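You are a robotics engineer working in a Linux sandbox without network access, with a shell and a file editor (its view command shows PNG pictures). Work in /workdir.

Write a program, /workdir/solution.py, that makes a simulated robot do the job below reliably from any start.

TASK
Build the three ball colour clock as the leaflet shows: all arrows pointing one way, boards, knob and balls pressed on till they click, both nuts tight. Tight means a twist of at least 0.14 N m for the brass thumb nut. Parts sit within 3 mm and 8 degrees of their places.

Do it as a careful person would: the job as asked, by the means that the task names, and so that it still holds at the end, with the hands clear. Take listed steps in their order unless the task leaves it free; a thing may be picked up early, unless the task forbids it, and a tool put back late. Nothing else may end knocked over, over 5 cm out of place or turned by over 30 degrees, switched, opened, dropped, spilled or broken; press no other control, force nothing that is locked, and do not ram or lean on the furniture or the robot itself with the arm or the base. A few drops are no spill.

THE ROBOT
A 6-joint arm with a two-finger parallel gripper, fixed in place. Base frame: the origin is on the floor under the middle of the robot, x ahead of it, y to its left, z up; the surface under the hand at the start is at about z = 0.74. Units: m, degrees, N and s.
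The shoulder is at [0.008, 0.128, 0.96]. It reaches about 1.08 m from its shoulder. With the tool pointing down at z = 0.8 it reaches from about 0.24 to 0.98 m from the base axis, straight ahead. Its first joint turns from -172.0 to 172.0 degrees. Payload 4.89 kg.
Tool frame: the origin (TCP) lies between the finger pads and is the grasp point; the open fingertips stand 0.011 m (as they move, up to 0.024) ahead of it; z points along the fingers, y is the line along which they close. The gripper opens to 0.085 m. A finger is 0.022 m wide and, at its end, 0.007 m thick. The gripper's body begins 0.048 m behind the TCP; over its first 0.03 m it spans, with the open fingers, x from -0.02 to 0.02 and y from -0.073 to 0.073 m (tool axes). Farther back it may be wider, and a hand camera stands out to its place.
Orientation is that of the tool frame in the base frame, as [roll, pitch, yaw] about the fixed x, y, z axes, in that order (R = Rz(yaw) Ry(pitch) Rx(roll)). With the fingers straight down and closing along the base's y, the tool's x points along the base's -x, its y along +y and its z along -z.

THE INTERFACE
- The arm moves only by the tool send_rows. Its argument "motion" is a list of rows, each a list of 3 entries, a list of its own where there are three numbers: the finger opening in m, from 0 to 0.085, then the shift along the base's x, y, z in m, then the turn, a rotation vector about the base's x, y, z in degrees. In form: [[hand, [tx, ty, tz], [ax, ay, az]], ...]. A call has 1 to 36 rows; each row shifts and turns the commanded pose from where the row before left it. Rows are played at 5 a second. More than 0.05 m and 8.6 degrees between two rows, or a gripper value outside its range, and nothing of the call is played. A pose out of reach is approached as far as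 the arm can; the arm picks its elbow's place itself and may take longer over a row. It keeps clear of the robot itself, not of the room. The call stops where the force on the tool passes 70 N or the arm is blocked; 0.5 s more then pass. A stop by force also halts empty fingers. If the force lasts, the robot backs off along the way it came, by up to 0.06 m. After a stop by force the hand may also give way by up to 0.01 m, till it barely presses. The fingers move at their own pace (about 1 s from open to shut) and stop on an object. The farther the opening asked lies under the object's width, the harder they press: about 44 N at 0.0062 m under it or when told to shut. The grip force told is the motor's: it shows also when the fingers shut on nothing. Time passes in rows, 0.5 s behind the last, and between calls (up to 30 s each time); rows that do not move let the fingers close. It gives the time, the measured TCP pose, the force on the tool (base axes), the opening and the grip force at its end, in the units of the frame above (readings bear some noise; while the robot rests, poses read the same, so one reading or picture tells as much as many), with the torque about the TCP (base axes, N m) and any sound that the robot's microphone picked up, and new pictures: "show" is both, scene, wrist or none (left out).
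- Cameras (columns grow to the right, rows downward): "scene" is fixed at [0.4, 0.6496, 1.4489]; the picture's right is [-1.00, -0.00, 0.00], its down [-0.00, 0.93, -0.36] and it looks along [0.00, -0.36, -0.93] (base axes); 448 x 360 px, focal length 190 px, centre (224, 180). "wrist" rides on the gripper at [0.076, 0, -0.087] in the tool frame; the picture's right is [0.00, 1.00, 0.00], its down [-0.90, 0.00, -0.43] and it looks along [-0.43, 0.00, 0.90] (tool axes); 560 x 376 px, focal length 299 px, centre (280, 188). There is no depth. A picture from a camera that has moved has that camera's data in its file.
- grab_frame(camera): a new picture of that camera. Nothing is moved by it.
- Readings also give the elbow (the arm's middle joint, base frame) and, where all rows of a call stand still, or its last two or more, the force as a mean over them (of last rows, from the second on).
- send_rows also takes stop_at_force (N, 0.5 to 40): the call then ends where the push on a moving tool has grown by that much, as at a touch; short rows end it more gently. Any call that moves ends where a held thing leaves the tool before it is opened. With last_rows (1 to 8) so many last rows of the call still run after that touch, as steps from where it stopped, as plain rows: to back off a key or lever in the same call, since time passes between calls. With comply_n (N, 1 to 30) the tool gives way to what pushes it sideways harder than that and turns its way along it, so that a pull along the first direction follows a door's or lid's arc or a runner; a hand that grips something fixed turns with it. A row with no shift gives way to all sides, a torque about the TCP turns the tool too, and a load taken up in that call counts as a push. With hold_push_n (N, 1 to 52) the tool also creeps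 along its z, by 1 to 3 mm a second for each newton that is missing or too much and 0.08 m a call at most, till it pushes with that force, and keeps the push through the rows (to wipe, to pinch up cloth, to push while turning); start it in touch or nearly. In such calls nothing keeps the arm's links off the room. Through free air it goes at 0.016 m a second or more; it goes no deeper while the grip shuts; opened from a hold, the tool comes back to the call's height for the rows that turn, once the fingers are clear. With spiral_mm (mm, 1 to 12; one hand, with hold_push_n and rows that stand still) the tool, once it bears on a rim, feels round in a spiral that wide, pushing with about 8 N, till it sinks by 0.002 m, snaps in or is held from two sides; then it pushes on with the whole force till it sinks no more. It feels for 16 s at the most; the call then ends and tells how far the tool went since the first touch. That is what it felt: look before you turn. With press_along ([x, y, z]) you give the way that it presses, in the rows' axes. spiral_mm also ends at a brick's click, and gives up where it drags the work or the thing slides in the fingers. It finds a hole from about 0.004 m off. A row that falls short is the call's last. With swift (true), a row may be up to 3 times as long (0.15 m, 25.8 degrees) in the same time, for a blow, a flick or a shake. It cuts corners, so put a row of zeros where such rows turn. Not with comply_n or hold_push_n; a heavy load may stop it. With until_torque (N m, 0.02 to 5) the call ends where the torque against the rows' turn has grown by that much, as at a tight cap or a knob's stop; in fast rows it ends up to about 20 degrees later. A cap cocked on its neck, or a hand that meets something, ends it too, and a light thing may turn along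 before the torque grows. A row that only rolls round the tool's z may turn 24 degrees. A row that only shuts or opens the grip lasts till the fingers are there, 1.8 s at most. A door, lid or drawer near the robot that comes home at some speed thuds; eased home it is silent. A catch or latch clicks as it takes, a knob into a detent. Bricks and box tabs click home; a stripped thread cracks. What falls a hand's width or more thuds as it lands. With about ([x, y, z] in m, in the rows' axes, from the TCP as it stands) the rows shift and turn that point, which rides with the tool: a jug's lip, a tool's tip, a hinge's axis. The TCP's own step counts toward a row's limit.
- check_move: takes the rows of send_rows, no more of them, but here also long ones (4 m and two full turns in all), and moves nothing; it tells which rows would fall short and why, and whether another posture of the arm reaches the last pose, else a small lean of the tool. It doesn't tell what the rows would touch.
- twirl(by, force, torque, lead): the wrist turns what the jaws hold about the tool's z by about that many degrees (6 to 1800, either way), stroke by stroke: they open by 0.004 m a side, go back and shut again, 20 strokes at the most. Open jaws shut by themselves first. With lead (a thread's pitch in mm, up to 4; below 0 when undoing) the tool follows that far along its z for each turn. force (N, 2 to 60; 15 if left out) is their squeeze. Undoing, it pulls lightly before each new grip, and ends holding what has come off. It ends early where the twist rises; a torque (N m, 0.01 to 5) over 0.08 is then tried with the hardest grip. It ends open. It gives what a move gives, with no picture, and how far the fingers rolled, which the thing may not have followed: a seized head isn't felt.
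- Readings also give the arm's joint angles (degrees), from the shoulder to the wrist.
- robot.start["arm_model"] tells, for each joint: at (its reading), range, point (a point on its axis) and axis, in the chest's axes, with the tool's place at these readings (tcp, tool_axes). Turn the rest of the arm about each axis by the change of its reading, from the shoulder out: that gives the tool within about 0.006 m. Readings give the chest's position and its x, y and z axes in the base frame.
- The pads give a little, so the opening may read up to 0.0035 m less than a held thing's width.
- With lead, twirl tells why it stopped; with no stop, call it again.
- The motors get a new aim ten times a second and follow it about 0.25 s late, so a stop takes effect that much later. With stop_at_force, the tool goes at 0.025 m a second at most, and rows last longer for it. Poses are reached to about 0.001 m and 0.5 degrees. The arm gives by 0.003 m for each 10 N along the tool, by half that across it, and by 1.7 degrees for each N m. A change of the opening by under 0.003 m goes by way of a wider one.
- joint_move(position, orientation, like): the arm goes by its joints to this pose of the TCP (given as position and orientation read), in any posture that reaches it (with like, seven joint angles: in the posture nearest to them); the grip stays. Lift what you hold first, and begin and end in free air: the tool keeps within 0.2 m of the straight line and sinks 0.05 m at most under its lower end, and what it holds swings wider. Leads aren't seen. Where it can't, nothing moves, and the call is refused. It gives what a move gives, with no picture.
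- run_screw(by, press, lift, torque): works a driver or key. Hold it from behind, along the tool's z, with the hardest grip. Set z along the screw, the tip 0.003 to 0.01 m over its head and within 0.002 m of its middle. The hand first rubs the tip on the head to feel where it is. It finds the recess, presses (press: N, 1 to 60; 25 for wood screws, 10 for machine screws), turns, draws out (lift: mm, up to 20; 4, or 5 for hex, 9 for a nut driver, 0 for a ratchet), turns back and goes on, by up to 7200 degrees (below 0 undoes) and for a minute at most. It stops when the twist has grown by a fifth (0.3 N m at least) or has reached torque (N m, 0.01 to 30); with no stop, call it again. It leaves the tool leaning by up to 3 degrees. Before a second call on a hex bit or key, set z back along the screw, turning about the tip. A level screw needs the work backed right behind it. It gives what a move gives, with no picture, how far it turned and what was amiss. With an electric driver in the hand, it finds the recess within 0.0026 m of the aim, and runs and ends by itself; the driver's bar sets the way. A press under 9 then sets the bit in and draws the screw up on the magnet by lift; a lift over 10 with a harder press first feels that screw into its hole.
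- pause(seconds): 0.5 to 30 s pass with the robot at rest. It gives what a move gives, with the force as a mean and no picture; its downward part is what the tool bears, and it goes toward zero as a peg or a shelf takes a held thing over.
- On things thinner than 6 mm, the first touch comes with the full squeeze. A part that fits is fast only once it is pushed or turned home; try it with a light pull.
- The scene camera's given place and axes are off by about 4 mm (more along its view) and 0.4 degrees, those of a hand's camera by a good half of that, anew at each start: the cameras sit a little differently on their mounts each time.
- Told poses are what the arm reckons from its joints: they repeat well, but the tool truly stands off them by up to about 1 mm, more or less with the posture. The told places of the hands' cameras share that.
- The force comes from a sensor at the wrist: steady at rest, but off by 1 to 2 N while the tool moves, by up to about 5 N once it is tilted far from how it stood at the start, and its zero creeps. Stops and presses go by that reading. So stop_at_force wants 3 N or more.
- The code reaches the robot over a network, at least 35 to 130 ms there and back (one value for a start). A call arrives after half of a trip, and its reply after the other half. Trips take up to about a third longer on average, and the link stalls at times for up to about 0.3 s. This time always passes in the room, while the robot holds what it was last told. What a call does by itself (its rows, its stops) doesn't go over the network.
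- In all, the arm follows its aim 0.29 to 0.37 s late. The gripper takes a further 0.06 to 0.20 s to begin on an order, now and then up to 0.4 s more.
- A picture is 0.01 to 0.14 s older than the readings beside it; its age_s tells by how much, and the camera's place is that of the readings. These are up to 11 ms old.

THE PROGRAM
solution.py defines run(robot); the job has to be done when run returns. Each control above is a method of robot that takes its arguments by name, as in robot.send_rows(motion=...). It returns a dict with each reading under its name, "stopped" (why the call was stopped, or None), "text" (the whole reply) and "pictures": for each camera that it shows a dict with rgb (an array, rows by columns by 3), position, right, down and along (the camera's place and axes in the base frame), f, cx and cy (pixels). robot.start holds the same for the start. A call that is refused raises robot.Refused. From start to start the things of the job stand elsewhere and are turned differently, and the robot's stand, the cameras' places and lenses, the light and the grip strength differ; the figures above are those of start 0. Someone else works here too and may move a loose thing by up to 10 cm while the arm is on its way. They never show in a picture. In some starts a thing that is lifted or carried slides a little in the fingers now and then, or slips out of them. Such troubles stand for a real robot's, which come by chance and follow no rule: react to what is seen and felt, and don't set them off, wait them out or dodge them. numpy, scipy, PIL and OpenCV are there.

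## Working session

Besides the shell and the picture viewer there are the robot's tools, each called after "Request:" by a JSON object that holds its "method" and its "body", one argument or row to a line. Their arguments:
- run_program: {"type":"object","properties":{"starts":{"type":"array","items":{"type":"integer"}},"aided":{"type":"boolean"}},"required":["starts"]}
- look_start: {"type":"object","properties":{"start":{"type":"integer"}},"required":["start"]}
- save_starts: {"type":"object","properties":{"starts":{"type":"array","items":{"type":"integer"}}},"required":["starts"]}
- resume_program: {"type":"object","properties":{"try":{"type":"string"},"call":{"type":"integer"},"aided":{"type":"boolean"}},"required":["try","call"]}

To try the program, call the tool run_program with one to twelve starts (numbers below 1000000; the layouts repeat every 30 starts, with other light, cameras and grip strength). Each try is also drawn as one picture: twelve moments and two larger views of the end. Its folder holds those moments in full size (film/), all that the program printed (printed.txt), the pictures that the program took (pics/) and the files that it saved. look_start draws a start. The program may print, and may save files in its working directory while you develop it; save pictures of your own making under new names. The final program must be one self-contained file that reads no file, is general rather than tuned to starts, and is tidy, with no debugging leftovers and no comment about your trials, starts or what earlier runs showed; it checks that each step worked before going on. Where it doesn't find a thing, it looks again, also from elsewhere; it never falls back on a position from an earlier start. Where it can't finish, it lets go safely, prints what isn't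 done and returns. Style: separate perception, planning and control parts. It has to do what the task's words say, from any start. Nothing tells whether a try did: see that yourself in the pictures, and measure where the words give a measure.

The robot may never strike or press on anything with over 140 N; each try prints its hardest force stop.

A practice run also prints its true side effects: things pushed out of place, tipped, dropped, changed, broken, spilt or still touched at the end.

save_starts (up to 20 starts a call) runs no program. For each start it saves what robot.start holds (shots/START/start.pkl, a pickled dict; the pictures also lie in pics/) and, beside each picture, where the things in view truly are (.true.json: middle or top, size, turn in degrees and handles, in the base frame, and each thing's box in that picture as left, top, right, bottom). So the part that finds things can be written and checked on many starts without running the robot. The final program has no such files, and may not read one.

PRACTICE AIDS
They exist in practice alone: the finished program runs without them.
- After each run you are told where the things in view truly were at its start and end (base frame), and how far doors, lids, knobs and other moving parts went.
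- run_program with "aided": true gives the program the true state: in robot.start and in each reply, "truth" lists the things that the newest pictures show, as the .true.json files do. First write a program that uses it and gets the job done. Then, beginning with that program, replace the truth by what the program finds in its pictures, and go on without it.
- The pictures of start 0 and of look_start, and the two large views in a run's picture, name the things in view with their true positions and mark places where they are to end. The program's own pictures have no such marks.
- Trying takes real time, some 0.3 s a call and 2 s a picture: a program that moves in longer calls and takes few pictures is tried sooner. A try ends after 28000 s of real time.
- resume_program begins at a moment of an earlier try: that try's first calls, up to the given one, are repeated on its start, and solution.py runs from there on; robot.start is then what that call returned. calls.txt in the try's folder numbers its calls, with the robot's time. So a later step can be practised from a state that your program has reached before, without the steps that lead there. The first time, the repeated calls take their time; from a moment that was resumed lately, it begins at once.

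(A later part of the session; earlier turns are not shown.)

Request:
{"method": "run_program", "body": {
  "starts": [100,102,103,104,107,108,110,111,113,114,115,117],
  "aided": true
}}

```text
start 100: the program ran to its end; ended at 1895 s after 760 calls; force stops 0; side effects: none; picture: runs/024_start100/film.png
truly, at the start (base frame, m): clock kit base middle [0.385, 0.467, 0.769], turned -45.0 degrees; black ball bar middle [0.291, 0.332, 0.762], turned -77.0 degrees; cream spacer middle [0.003, 0.541, 0.749], turned 24.0 degrees; cream spacer middle [0.349, 0.67, 0.749], turned -62.0 degrees; blue controller board middle [0.186, 0.573, 0.76], turned -14.0 degrees; red timekeeper board middle [0.221, 0.753, 0.75], turned 2.0 degrees; green lamp board middle [0.225, 0.511, 0.755], turned -128.0 degrees; green lamp board middle [0.302, 0.713, 0.747], turned -136.0 degrees; green lamp board middle [0.014, 0.657, 0.747], turned -25.0 degrees; orange setting knob middle [0.478, 0.542, 0.747], turned -98.0 degrees; brass thumb nut middle [0.627, 0.337, 0.755], turned 87.0 degrees; brass thumb nut middle [0.524, 0.194, 0.755], turned -137.0 degrees; white diffuser ball middle [0.577, 0.387, 0.768], turned -164.0 degrees; white diffuser ball middle [0.701, 0.179, 0.76], turned -102.0 degrees; white diffuser ball middle [0.35, 0.175, 0.76], turned 43.0 degrees; grey project board middle [0.349, 0.431, 0.749], turned -45.0 degrees
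truly, at the end (base frame, m): clock kit base middle [0.384, 0.466, 0.769], turned -45.0 degrees; black ball bar middle [0.405, 0.487, 0.782], turned 135.0 degrees; blue controller board middle [0.337, 0.469, 0.77], turned -46.0 degrees; red timekeeper board middle [0.404, 0.401, 0.763], turned -45.0 degrees; orange setting knob middle [0.351, 0.454, 0.78], turned -28.0 degrees; brass thumb nut middle [0.473, 0.419, 0.788], turned 50.0 degrees; brass thumb nut middle [0.338, 0.556, 0.788], turned 169.0 degrees; white diffuser ball middle [0.437, 0.454, 0.801], turned 138.0 degrees; white diffuser ball middle [0.373, 0.52, 0.801], turned 3.0 degrees; white diffuser ball middle [0.405, 0.487, 0.801], turned -64.0 degrees; grey project board middle [0.349, 0.431, 0.749], turned -45.0 degrees; colour clock leaflet middle [0.516, 0.721, 0.873], turned -53.0 degrees
left nut: the part slipped out of the fingers
right nut: the part slipped out of the fingers
left ball: the part doesn't go on
left ball: the part doesn't go on
The clock is built.
cpu 151 calls 760

start 102: the program ran to its end; ended at 1260 s after 514 calls; force stops 0; side effects: none; picture: runs/024_start102/film.png
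truly, at the start (base frame, m): clock kit base middle [0.491, 0.502, 0.769], turned -45.0 degrees; black ball bar middle [0.397, 0.409, 0.765], turned -45.0 degrees; cream spacer middle [0.182, 0.544, 0.757], turned -3.0 degrees; cream spacer middle [0.365, 0.379, 0.757], turned 30.0 degrees; blue controller board middle [0.173, 0.683, 0.756], turned 165.0 degrees; red timekeeper board middle [0.214, 0.758, 0.746], turned 50.0 degrees; green lamp board middle [0.407, 0.641, 0.755], turned -114.0 degrees; green lamp board middle [0.387, 0.783, 0.747], turned 126.0 degrees; green lamp board middle [0.142, 0.571, 0.752], turned -41.0 degrees; orange setting knob middle [0.25, 0.508, 0.755], turned 78.0 degrees; brass thumb nut middle [0.664, 0.347, 0.755], turned 49.0 degrees; brass thumb nut middle [0.684, 0.215, 0.747], turned -133.0 degrees; white diffuser ball middle [0.6, 0.291, 0.768], turned 104.0 degrees; white diffuser ball middle [0.396, 0.283, 0.76], turned 168.0 degrees; white diffuser ball middle [0.871, 0.248, 0.76], turned -63.0 degrees; grey project board middle [0.455, 0.467, 0.749], turned -45.0 degrees
truly, at the end (base frame, m): clock kit base middle [0.491, 0.502, 0.769], turned -45.0 degrees; black ball bar middle [0.513, 0.524, 0.782], turned 135.0 degrees; blue controller board middle [0.444, 0.504, 0.77], turned -45.0 degrees; red timekeeper board middle [0.511, 0.437, 0.763], turned -45.0 degrees; orange setting knob middle [0.458, 0.49, 0.78], turned -52.0 degrees; brass thumb nut middle [0.58, 0.456, 0.788], turned 149.0 degrees; brass thumb nut middle [0.444, 0.591, 0.788], turned -167.0 degrees; white diffuser ball middle [0.48, 0.556, 0.801], turned -31.0 degrees; white diffuser ball middle [0.545, 0.491, 0.801], turned -64.0 degrees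; white diffuser ball middle [0.513, 0.524, 0.801], turned 154.0 degrees; grey project board middle [0.455, 0.467, 0.749], turned -45.0 degrees; colour clock leaflet middle [0.657, 0.74, 0.873], turned -51.0 degrees
red board: the part is no longer there
The clock is built.
cpu 76 calls 514

start 103: the program ran to its end; ended at 1332 s after 525 calls; force stops 0; side effects: none; picture: runs/024_start103/film.png
truly, at the start (base frame, m): clock kit base middle [0.561, 0.573, 0.769], turned -45.0 degrees; black ball bar middle [0.468, 0.479, 0.765], turned -45.0 degrees; cream spacer middle [0.197, 0.78, 0.749], turned 7.0 degrees; blue controller board middle [0.345, 0.478, 0.752], turned -46.0 degrees; green lamp board middle [0.204, 0.694, 0.747], turned 111.0 degrees; green lamp board middle [0.205, 0.613, 0.747], turned 158.0 degrees; green lamp board middle [0.253, 0.559, 0.747], turned -94.0 degrees; orange setting knob middle [0.27, 0.68, 0.755], turned 154.0 degrees; white diffuser ball middle [0.673, 0.412, 0.768], turned -49.0 degrees; white diffuser ball middle [0.833, 0.427, 0.768], turned 22.0 degrees; white diffuser ball middle [0.508, 0.311, 0.76], turned 100.0 degrees
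truly, at the end (base frame, m): clock kit base middle [0.561, 0.573, 0.769], turned -45.0 degrees; black ball bar middle [0.582, 0.593, 0.782], turned -45.0 degrees; blue controller board middle [0.514, 0.575, 0.77], turned -45.0 degrees; red timekeeper board middle [0.581, 0.508, 0.763], turned -45.0 degrees; orange setting knob middle [0.528, 0.561, 0.78], turned 64.0 degrees; brass thumb nut middle [0.515, 0.662, 0.788], turned 39.0 degrees; white diffuser ball middle [0.55, 0.626, 0.801], turned -6.0 degrees; white diffuser ball middle [0.582, 0.593, 0.801], turned -27.0 degrees; white diffuser ball middle [0.615, 0.561, 0.801], turned -130.0 degrees; grey project board middle [0.526, 0.537, 0.749], turned -45.0 degrees; colour clock leaflet middle [0.767, 0.747, 0.873], turned -53.0 degrees
knob: the part is no longer there
The clock is built.
cpu 120 calls 525

start 104: the program ran to its end; ended at 1513 s after 581 calls; force stops 0; side effects: none; picture: runs/024_start104/film.png
truly, at the start (base frame, m): clock kit base middle [0.503, 0.605, 0.769], turned 140.0 degrees; black ball bar middle [0.379, 0.518, 0.762], turned 152.0 degrees; blue controller board middle [0.248, 0.849, 0.76], turned -142.0 degrees; red timekeeper board middle [0.171, 0.71, 0.754], turned -165.0 degrees; green lamp board middle [0.563, 0.693, 0.755], turned 134.0 degrees; green lamp board middle [0.234, 0.718, 0.755], turned -83.0 degrees; green lamp board middle [0.322, 0.885, 0.755], turned -153.0 degrees; orange setting knob middle [0.367, 0.911, 0.748], turned 127.0 degrees; brass thumb nut middle [0.672, 0.421, 0.755], turned -157.0 degrees; brass thumb nut middle [0.544, 0.31, 0.75], turned -29.0 degrees; white diffuser ball middle [0.801, 0.552,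 0.76], turned -56.0 degrees; white diffuser ball middle [0.675, 0.322, 0.76], turned 21.0 degrees; white diffuser ball middle [0.48, 0.362, 0.76], turned -139.0 degrees; grey project board middle [0.455, 0.608, 0.749], turned -45.0 degrees
truly, at the end (base frame, m): clock kit base middle [0.503, 0.605, 0.769], turned 140.0 degrees; black ball bar middle [0.484, 0.583, 0.782], turned -40.0 degrees; blue controller board middle [0.55, 0.607, 0.77], turned 140.0 degrees; red timekeeper board middle [0.477, 0.668, 0.763], turned 141.0 degrees; orange setting knob middle [0.535, 0.62, 0.78], turned 138.0 degrees; brass thumb nut middle [0.41, 0.643, 0.788], turned -117.0 degrees; white diffuser ball middle [0.448, 0.612, 0.801], turned -108.0 degrees; white diffuser ball middle [0.484, 0.583, 0.801], turned 102.0 degrees; white diffuser ball middle [0.519, 0.553, 0.801], turned -135.0 degrees; grey project board middle [0.455, 0.608, 0.749], turned -45.0 degrees; colour clock leaflet middle [0.657, 0.858, 0.873], turned -55.0 degrees
The clock is built.
cpu 211 calls 581

start 107: the program ran to its end; ended at 1309 s after 502 calls; force stops 0; side effects: none; picture: runs/024_start107/film.png
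truly, at the start (base frame, m): clock kit base middle [0.455, 0.467, 0.769], turned -45.0 degrees; black ball bar middle [0.192, 0.605, 0.755], turned -44.0 degrees; blue controller board middle [0.38, 0.64, 0.76], turned -132.0 degrees; red timekeeper board middle [0.264, 0.404, 0.754], turned -8.0 degrees; green lamp board middle [0.427, 0.24, 0.755], turned -114.0 degrees; green lamp board middle [0.151, 0.494, 0.753], turned -8.0 degrees; green lamp board middle [0.213, 0.753, 0.747], turned 18.0 degrees; brass thumb nut middle [0.726, 0.26, 0.747], turned -73.0 degrees; brass thumb nut middle [0.313, 0.375, 0.755], turned -112.0 degrees; white diffuser ball middle [0.612, 0.41, 0.768], turned -69.0 degrees; white diffuser ball middle [0.664, 0.279, 0.768], turned -118.0 degrees; white diffuser ball middle [0.496, 0.231, 0.768], turned -115.0 degrees; grey project board middle [0.42, 0.431, 0.749], turned -45.0 degrees
truly, at the end (base frame, m): clock kit base middle [0.455, 0.467, 0.769], turned -45.0 degrees; black ball bar middle [0.476, 0.487, 0.782], turned 135.0 degrees; blue controller board middle [0.408, 0.469, 0.77], turned -45.0 degrees; red timekeeper board middle [0.475, 0.402, 0.763], turned -45.0 degrees; orange setting knob middle [0.422, 0.455, 0.78], turned -151.0 degrees; brass thumb nut middle [0.545, 0.42, 0.788], turned -156.0 degrees; white diffuser ball middle [0.444, 0.52, 0.801], turned 12.0 degrees; white diffuser ball middle [0.476, 0.487, 0.801], turned 105.0 degrees; white diffuser ball middle [0.509, 0.455, 0.801], turned -174.0 degrees; grey project board middle [0.42, 0.431, 0.749], turned -45.0 degrees; colour clock leaflet middle [0.552, 0.738, 0.873], turned -38.0 degrees
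The clock is built.
cpu 55 calls 502

start 108: the program ran to its end; ended at 1269 s after 513 calls; force stops 0; side effects: none; picture: runs/024_start108/film.png
truly, at the start (base frame, m): clock kit base middle [0.491, 0.643, 0.769], turned -45.0 degrees; black ball bar middle [0.397, 0.55, 0.765], turned -45.0 degrees; cream spacer middle [0.249, 0.628, 0.757], turned -77.0 degrees; blue controller board middle [0.418, 0.829, 0.76], turned 19.0 degrees; red timekeeper board middle [0.176, 0.793, 0.751], turned -164.0 degrees; green lamp board middle [0.334, 0.682, 0.755], turned -125.0 degrees; green lamp board middle [0.537, 0.745, 0.751], turned -165.0 degrees; green lamp board middle [0.212, 0.899, 0.747], turned 139.0 degrees; orange setting knob middle [0.339, 0.545, 0.755], turned -105.0 degrees; white diffuser ball middle [0.547, 0.358, 0.768], turned 142.0 degrees; white diffuser ball middle [0.65, 0.39, 0.768], turned 18.0 degrees; white diffuser ball middle [0.718, 0.52, 0.768], turned 33.0 degrees
truly, at the end (base frame, m): clock kit base middle [0.491, 0.644, 0.769], turned -45.0 degrees; black ball bar middle [0.512, 0.665, 0.782], turned -45.0 degrees; blue controller board middle [0.443, 0.646, 0.77], turned -45.0 degrees; red timekeeper board middle [0.51, 0.578, 0.763], turned -45.0 degrees; orange setting knob middle [0.457, 0.632, 0.78], turned 100.0 degrees; brass thumb nut middle [0.58, 0.597, 0.788], turned 11.0 degrees; brass thumb nut middle [0.444, 0.733, 0.788], turned 159.0 degrees; white diffuser ball middle [0.512, 0.665, 0.801], turned -113.0 degrees; white diffuser ball middle [0.48, 0.697, 0.801], turned -96.0 degrees; white diffuser ball middle [0.545, 0.632, 0.801], turned 154.0 degrees; grey project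 board middle [0.455, 0.608, 0.749], turned -45.0 degrees; colour clock leaflet middle [0.597, 0.876, 0.873], turned -46.0 degrees
right nut: the part slipped out of the fingers
The clock is built.
cpu 75 calls 513

start 110: the program ran to its end; ended at 1552 s after 603 calls; force stops 0; side effects: none; picture: runs/024_start110/film.png
truly, at the start (base frame, m): clock kit base middle [0.573, 0.544, 0.769], turned 133.0 degrees; black ball bar middle [0.433, 0.444, 0.765], turned -45.0 degrees; cream spacer middle [0.426, 0.884, 0.749], turned 139.0 degrees; cream spacer middle [0.364, 0.389, 0.749], turned 37.0 degrees; blue controller board middle [0.311, 0.444, 0.756], turned 143.0 degrees; red timekeeper board middle [0.351, 0.874, 0.746], turned -109.0 degrees; green lamp board middle [0.347, 0.65, 0.755], turned 150.0 degrees; green lamp board middle [0.474, 0.736, 0.752], turned -97.0 degrees; green lamp board middle [0.317, 0.841, 0.747], turned 128.0 degrees; orange setting knob middle [0.26, 0.748, 0.747], turned -105.0 degrees; brass thumb nut middle [0.726, 0.296, 0.755], turned -122.0 degrees; brass thumb nut middle [0.789, 0.275, 0.747], turned -16.0 degrees; white diffuser ball middle [0.554, 0.32, 0.768], turned 84.0 degrees; white diffuser ball middle [0.744, 0.433, 0.768], turned 50.0 degrees; white diffuser ball middle [0.427, 0.293, 0.76], turned 14.0 degrees
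truly, at the end (base frame, m): clock kit base middle [0.572, 0.544, 0.769], turned 133.0 degrees; black ball bar middle [0.551, 0.523, 0.782], turned 133.0 degrees; blue controller board middle [0.62, 0.54, 0.77], turned 133.0 degrees; red timekeeper board middle [0.555, 0.61, 0.763], turned 133.0 degrees; orange setting knob middle [0.606, 0.555, 0.78], turned 5.0 degrees; brass thumb nut middle [0.485, 0.594, 0.788], turned 35.0 degrees; white diffuser ball middle [0.551, 0.523, 0.801], turned 12.0 degrees; white diffuser ball middle [0.519, 0.556, 0.801], turned -62.0 degrees; white diffuser ball middle [0.582, 0.489, 0.801], turned -83.0 degrees; grey project board middle [0.491, 0.502, 0.749], turned -45.0 degrees; colour clock leaflet middle [0.685, 0.768, 0.873], turned -49.0 degrees
right green board: the part is no longer there
knob: the part slipped out of the fingers
knob: the part slipped out of the fingers
The clock is built.
cpu 246 calls 603

start 111: the program ran to its end; ended at 1348 s after 542 calls; force stops 0; side effects: none; picture: runs/024_start111/film.png
truly, at the start (base frame, m): clock kit base middle [0.414, 0.544, 0.769], turned -56.0 degrees; black ball bar middle [0.287, 0.407, 0.758], turned 93.0 degrees; cream spacer middle [0.187, 0.859, 0.749], turned 48.0 degrees; blue controller board middle [0.261, 0.912, 0.752], turned 14.0 degrees; red timekeeper board middle [0.312, 0.829, 0.746], turned -73.0 degrees; green lamp board middle [0.03, 0.734, 0.747], turned 139.0 degrees; green lamp board middle [0.074, 0.561, 0.752], turned 80.0 degrees; green lamp board middle [0.116, 0.686, 0.755], turned 16.0 degrees; orange setting knob middle [0.315, 0.675, 0.755], turned -169.0 degrees; brass thumb nut middle [0.331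, 0.256, 0.747], turned -72.0 degrees; brass thumb nut middle [0.629, 0.447, 0.747], turned -98.0 degrees; white diffuser ball middle [0.549, 0.278, 0.768], turned -63.0 degrees; white diffuser ball middle [0.49, 0.199, 0.768], turned 159.0 degrees; white diffuser ball middle [0.46, 0.356, 0.768], turned -50.0 degrees; grey project board middle [0.349, 0.502, 0.749], turned -45.0 degrees; colour clock leaflet middle [0.588, 0.735, 0.873], turned -33.0 degrees
truly, at the end (base frame, m): clock kit base middle [0.413, 0.543, 0.769], turned -55.0 degrees; black ball bar middle [0.438, 0.561, 0.782], turned -55.0 degrees; blue controller board middle [0.367, 0.554, 0.77], turned -55.0 degrees; red timekeeper board middle [0.421, 0.476, 0.763], turned -55.0 degrees; orange setting knob middle [0.378, 0.538, 0.78], turned -168.0 degrees; brass thumb nut middle [0.383, 0.64, 0.788], turned 141.0 degrees; brass thumb nut middle [0.492, 0.481, 0.788], turned -124.0 degrees; white diffuser ball middle [0.464, 0.523, 0.801], turned -98.0 degrees; white diffuser ball middle [0.438, 0.561, 0.801], turned -75.0 degrees; white diffuser ball middle [0.412, 0.598, 0.801], turned 178.0 degrees; grey project board middle [0.349, 0.502, 0.749], turned -45.0 degrees; colour clock leaflet middle [0.588, 0.735, 0.873], turned -33.0 degrees
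left nut: the part is no longer there
right nut: the part slipped out of the fingers
The clock is built.
cpu 64 calls 542

start 113: the program ran to its end; ended at 1418 s after 539 calls; force stops 0; side effects: none; picture: runs/024_start113/film.png
truly, at the start (base frame, m): clock kit base middle [0.484, 0.573, 0.769], turned 134.0 degrees; black ball bar middle [0.362, 0.515, 0.765], turned -45.0 degrees; cream spacer middle [0.27, 0.707, 0.757], turned 95.0 degrees; cream spacer middle [0.135, 0.719, 0.757], turned -13.0 degrees; blue controller board middle [0.248, 0.637, 0.76], turned -117.0 degrees; red timekeeper board middle [0.279, 0.863, 0.754], turned 137.0 degrees; green lamp board middle [0.134, 0.821, 0.747], turned -7.0 degrees; green lamp board middle [0.472, 0.735, 0.752], turned 80.0 degrees; green lamp board middle [0.25, 0.534, 0.752], turned -46.0 degrees; orange setting knob middle [0.472, 0.438, 0.755], turned -129.0 degrees; brass thumb nut middle [0.361, 0.418, 0.748], turned -100.0 degrees; brass thumb nut middle [0.644, 0.559, 0.749], turned 47.0 degrees; white diffuser ball middle [0.54, 0.371, 0.768], turned -112.0 degrees; white diffuser ball middle [0.769, 0.534, 0.76], turned -161.0 degrees; white diffuser ball middle [0.398, 0.709, 0.768], turned -38.0 degrees; grey project board middle [0.42, 0.573, 0.749], turned -45.0 degrees
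truly, at the end (base frame, m): clock kit base middle [0.483, 0.572, 0.769], turned 134.0 degrees; black ball bar middle [0.463, 0.551, 0.782], turned 134.0 degrees; blue controller board middle [0.531, 0.569, 0.77], turned 134.0 degrees; red timekeeper board middle [0.465, 0.637, 0.763], turned 134.0 degrees; orange setting knob middle [0.517, 0.584, 0.78], turned -38.0 degrees; brass thumb nut middle [0.529, 0.482, 0.788], turned 43.0 degrees; brass thumb nut middle [0.395, 0.62, 0.788], turned 129.0 degrees; white diffuser ball middle [0.463, 0.551, 0.801], turned 20.0 degrees; white diffuser ball middle [0.495, 0.518, 0.801], turned 155.0 degrees; white diffuser ball middle [0.43, 0.584, 0.801], turned -38.0 degrees; grey project board middle [0.42, 0.573, 0.749], turned -45.0 degrees; colour clock leaflet middle [0.639, 0.785, 0.873], turned -45.0 degrees
The clock is built.
cpu 102 calls 539

start 114: the program ran to its end; ended at 1334 s after 523 calls; force stops 0; side effects: none; picture: runs/024_start114/film.png
truly, at the start (base frame, m): clock kit base middle [0.443, 0.483, 0.769], turned 151.0 degrees; black ball bar middle [0.362, 0.373, 0.765], turned -45.0 degrees; cream spacer middle [0.145, 0.463, 0.749], turned 172.0 degrees; blue controller board middle [0.162, 0.602, 0.76], turned -139.0 degrees; red timekeeper board middle [0.196, 0.735, 0.746], turned -92.0 degrees; green lamp board middle [0.133, 0.683, 0.747], turned 151.0 degrees; green lamp board middle [0.219, 0.383, 0.747], turned 106.0 degrees; green lamp board middle [0.307, 0.725, 0.755], turned -98.0 degrees; brass thumb nut middle [0.589, 0.185, 0.755], turned -46.0 degrees; white diffuser ball middle [0.535, 0.158, 0.768], turned -124.0 degrees; white diffuser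 ball middle [0.591, 0.397, 0.768], turned 135.0 degrees; white diffuser ball middle [0.725, 0.187, 0.76], turned 58.0 degrees
truly, at the end (base frame, m): clock kit base middle [0.443, 0.483, 0.769], turned 151.0 degrees; black ball bar middle [0.428, 0.457, 0.782], turned 151.0 degrees; blue controller board middle [0.489, 0.494, 0.77], turned 151.0 degrees; red timekeeper board middle [0.406, 0.54, 0.763], turned 151.0 degrees; orange setting knob middle [0.472, 0.503, 0.78], turned -144.0 degrees; brass thumb nut middle [0.345, 0.503, 0.788], turned 44.0 degrees; brass thumb nut middle [0.513, 0.41, 0.788], turned -32.0 degrees; white diffuser ball middle [0.428, 0.457, 0.801], turned 150.0 degrees; white diffuser ball middle [0.469, 0.434, 0.801], turned 17.0 degrees; white diffuser ball middle [0.388, 0.479, 0.801], turned 9.0 degrees; grey project board middle [0.42, 0.431, 0.749], turned -45.0 degrees; colour clock leaflet middle [0.584, 0.708, 0.873], turned -57.0 degrees
The clock is built.
cpu 70 calls 523

start 115: the program ran to its end; ended at 1429 s after 533 calls; force stops 0; side effects: none; picture: runs/024_start115/film.png
truly, at the start (base frame, m): clock kit base middle [0.491, 0.573, 0.769], turned -45.0 degrees; black ball bar middle [0.397, 0.479, 0.765], turned -45.0 degrees; cream spacer middle [0.301, 0.599, 0.757], turned -24.0 degrees; cream spacer middle [0.338, 0.436, 0.749], turned -106.0 degrees; blue controller board middle [0.326, 0.881, 0.757], turned -61.0 degrees; red timekeeper board middle [0.371, 0.718, 0.754], turned 131.0 degrees; green lamp board middle [0.245, 0.847, 0.747], turned -63.0 degrees; brass thumb nut middle [0.419, 0.359, 0.747], turned -139.0 degrees; brass thumb nut middle [0.595,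 0.475, 0.755], turned -169.0 degrees; white diffuser ball middle [0.785, 0.465, 0.76], turned 108.0 degrees; white diffuser ball middle [0.686, 0.344, 0.768], turned -48.0 degrees; white diffuser ball middle [0.762, 0.329, 0.76], turned 64.0 degrees; grey project board middle [0.455, 0.537, 0.749], turned -45.0 degrees; colour clock leaflet middle [0.668, 0.777, 0.873], turned -31.0 degrees
truly, at the end (base frame, m): clock kit base middle [0.491, 0.573, 0.769], turned -45.0 degrees; black ball bar middle [0.512, 0.595, 0.782], turned 135.0 degrees; blue controller board middle [0.444, 0.575, 0.77], turned -45.0 degrees; red timekeeper board middle [0.511, 0.508, 0.763], turned -45.0 degrees; orange setting knob middle [0.458, 0.561, 0.78], turned 26.0 degrees; brass thumb nut middle [0.58, 0.526, 0.788], turned -80.0 degrees; brass thumb nut middle [0.444, 0.662, 0.788], turned -1.0 degrees; white diffuser ball middle [0.48, 0.627, 0.801], turned -87.0 degrees; white diffuser ball middle [0.544, 0.562, 0.801], turned -104.0 degrees; white diffuser ball middle [0.512, 0.595, 0.801], turned -69.0 degrees; grey project board middle [0.455, 0.537, 0.749], turned -45.0 degrees; colour clock leaflet middle [0.668, 0.777, 0.873], turned -31.0 degrees
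red board: the part slipped out of the fingers
The clock is built.
cpu 65 calls 533

start 117: the program ran to its end; ended at 2074 s after 782 calls; force stops 0; side effects: none; picture: runs/024_start117/film.png
truly, at the start (base frame, m): clock kit base middle [0.455, 0.467, 0.769], turned -45.0 degrees; black ball bar middle [0.307, 0.43, 0.765], turned 135.0 degrees; blue controller board middle [0.18, 0.6, 0.76], turned 91.0 degrees; red timekeeper board middle [0.225, 0.392, 0.746], turned 166.0 degrees; green lamp board middle [0.438, 0.636, 0.75], turned -50.0 degrees; green lamp board middle [0.551, 0.525, 0.747], turned -96.0 degrees; green lamp board middle [0.386, 0.684, 0.751], turned 16.0 degrees; brass thumb nut middle [0.615, 0.459, 0.747], turned -54.0 degrees; white diffuser ball middle [0.791, 0.195, 0.76], turned -120.0 degrees; white diffuser ball middle [0.377, 0.208, 0.76], turned 17.0 degrees; white diffuser ball middle [0.628, 0.161, 0.76], turned -63.0 degrees
truly, at the end (base frame, m): clock kit base middle [0.455, 0.466, 0.769], turned -45.0 degrees; black ball bar middle [0.476, 0.488, 0.782], turned 135.0 degrees; blue controller board middle [0.408, 0.468, 0.77], turned -45.0 degrees; red timekeeper board middle [0.475, 0.401, 0.763], turned -45.0 degrees; orange setting knob middle [0.422, 0.454, 0.78], turned 60.0 degrees; brass thumb nut middle [0.544, 0.42, 0.788], turned -32.0 degrees; brass thumb nut middle [0.408, 0.555, 0.788], turned -55.0 degrees; white diffuser ball middle [0.476, 0.488, 0.801], turned -80.0 degrees; white diffuser ball middle [0.509, 0.455, 0.801], turned 48.0 degrees; white diffuser ball middle [0.443, 0.52, 0.801], turned -104.0 degrees; grey project board middle [0.42, 0.431, 0.749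], turned -45.0 degrees; colour clock leaflet middle [0.656, 0.643, 0.873], turned -39.0 degrees
middle ball: the part doesn't go on
middle ball: the part doesn't go on
The clock is built.
cpu 300 calls 782
```

```bash
cd /workdir; ls; wc -l src/*.py solution.py; cat mk.sh
```

```text
__pycache__
dev
lst.py
lst2.py
mk.sh
pics
runs
shots
solution.py
src
start0
   109 src/a_head.py
   224 src/b_shapes.py
    98 src/c_kit.py
   130 src/d_view.py
    68 src/e_fit.py
   488 src/f_find.py
   144 src/g_bench.py
   151 src/h_kin.py
   222 src/i_grasp.py
    86 src/k_arm.py
   205 src/l_eyes.py
   242 src/m_hands.py
   157 src/n_job.py
  2364 solution.py
  4688 total
#!/bin/sh
# sh mk.sh dbg -> development build with logs; sh mk.sh final -> clean build
if [ "$1" = final ]; then cat src/[a-y]_*.py | grep -v '#D$' > solution.py; else cat src/[a-y]_*.py dev/$1.py > solution.py; fi
python3 -m py_compile solution.py
```

```bash
cd /workdir; ls -d */ | head -50; ls -d runs/* 2>/dev/null | tail -15; cat dev/lg.sh
```

```text
__pycache__/
dev/
pics/
runs/
shots/
src/
start0/
runs/023_start101
runs/023_start93
runs/023_start98
runs/024_start100
runs/024_start102
runs/024_start103
runs/024_start104
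runs/024_start107
runs/024_start108
runs/024_start110
runs/024_start111
runs/024_start113
runs/024_start114
runs/024_start115
runs/024_start117
#!/bin/sh
# lg.sh RUN_DIR_SUFFIX 'pattern' N  -> compact log from first match
grep -A$3 -m1 "$2" /workdir/runs/$1/log.txt | grep -v "  base \[\|last look\|! heard" | sed "s/\['chest axes[^']*', //; s/; the commanded pose.*//; s/  */ /g; s/ yaw 0//; s/np.float64//g" | cut -c1-${4:-170}
```

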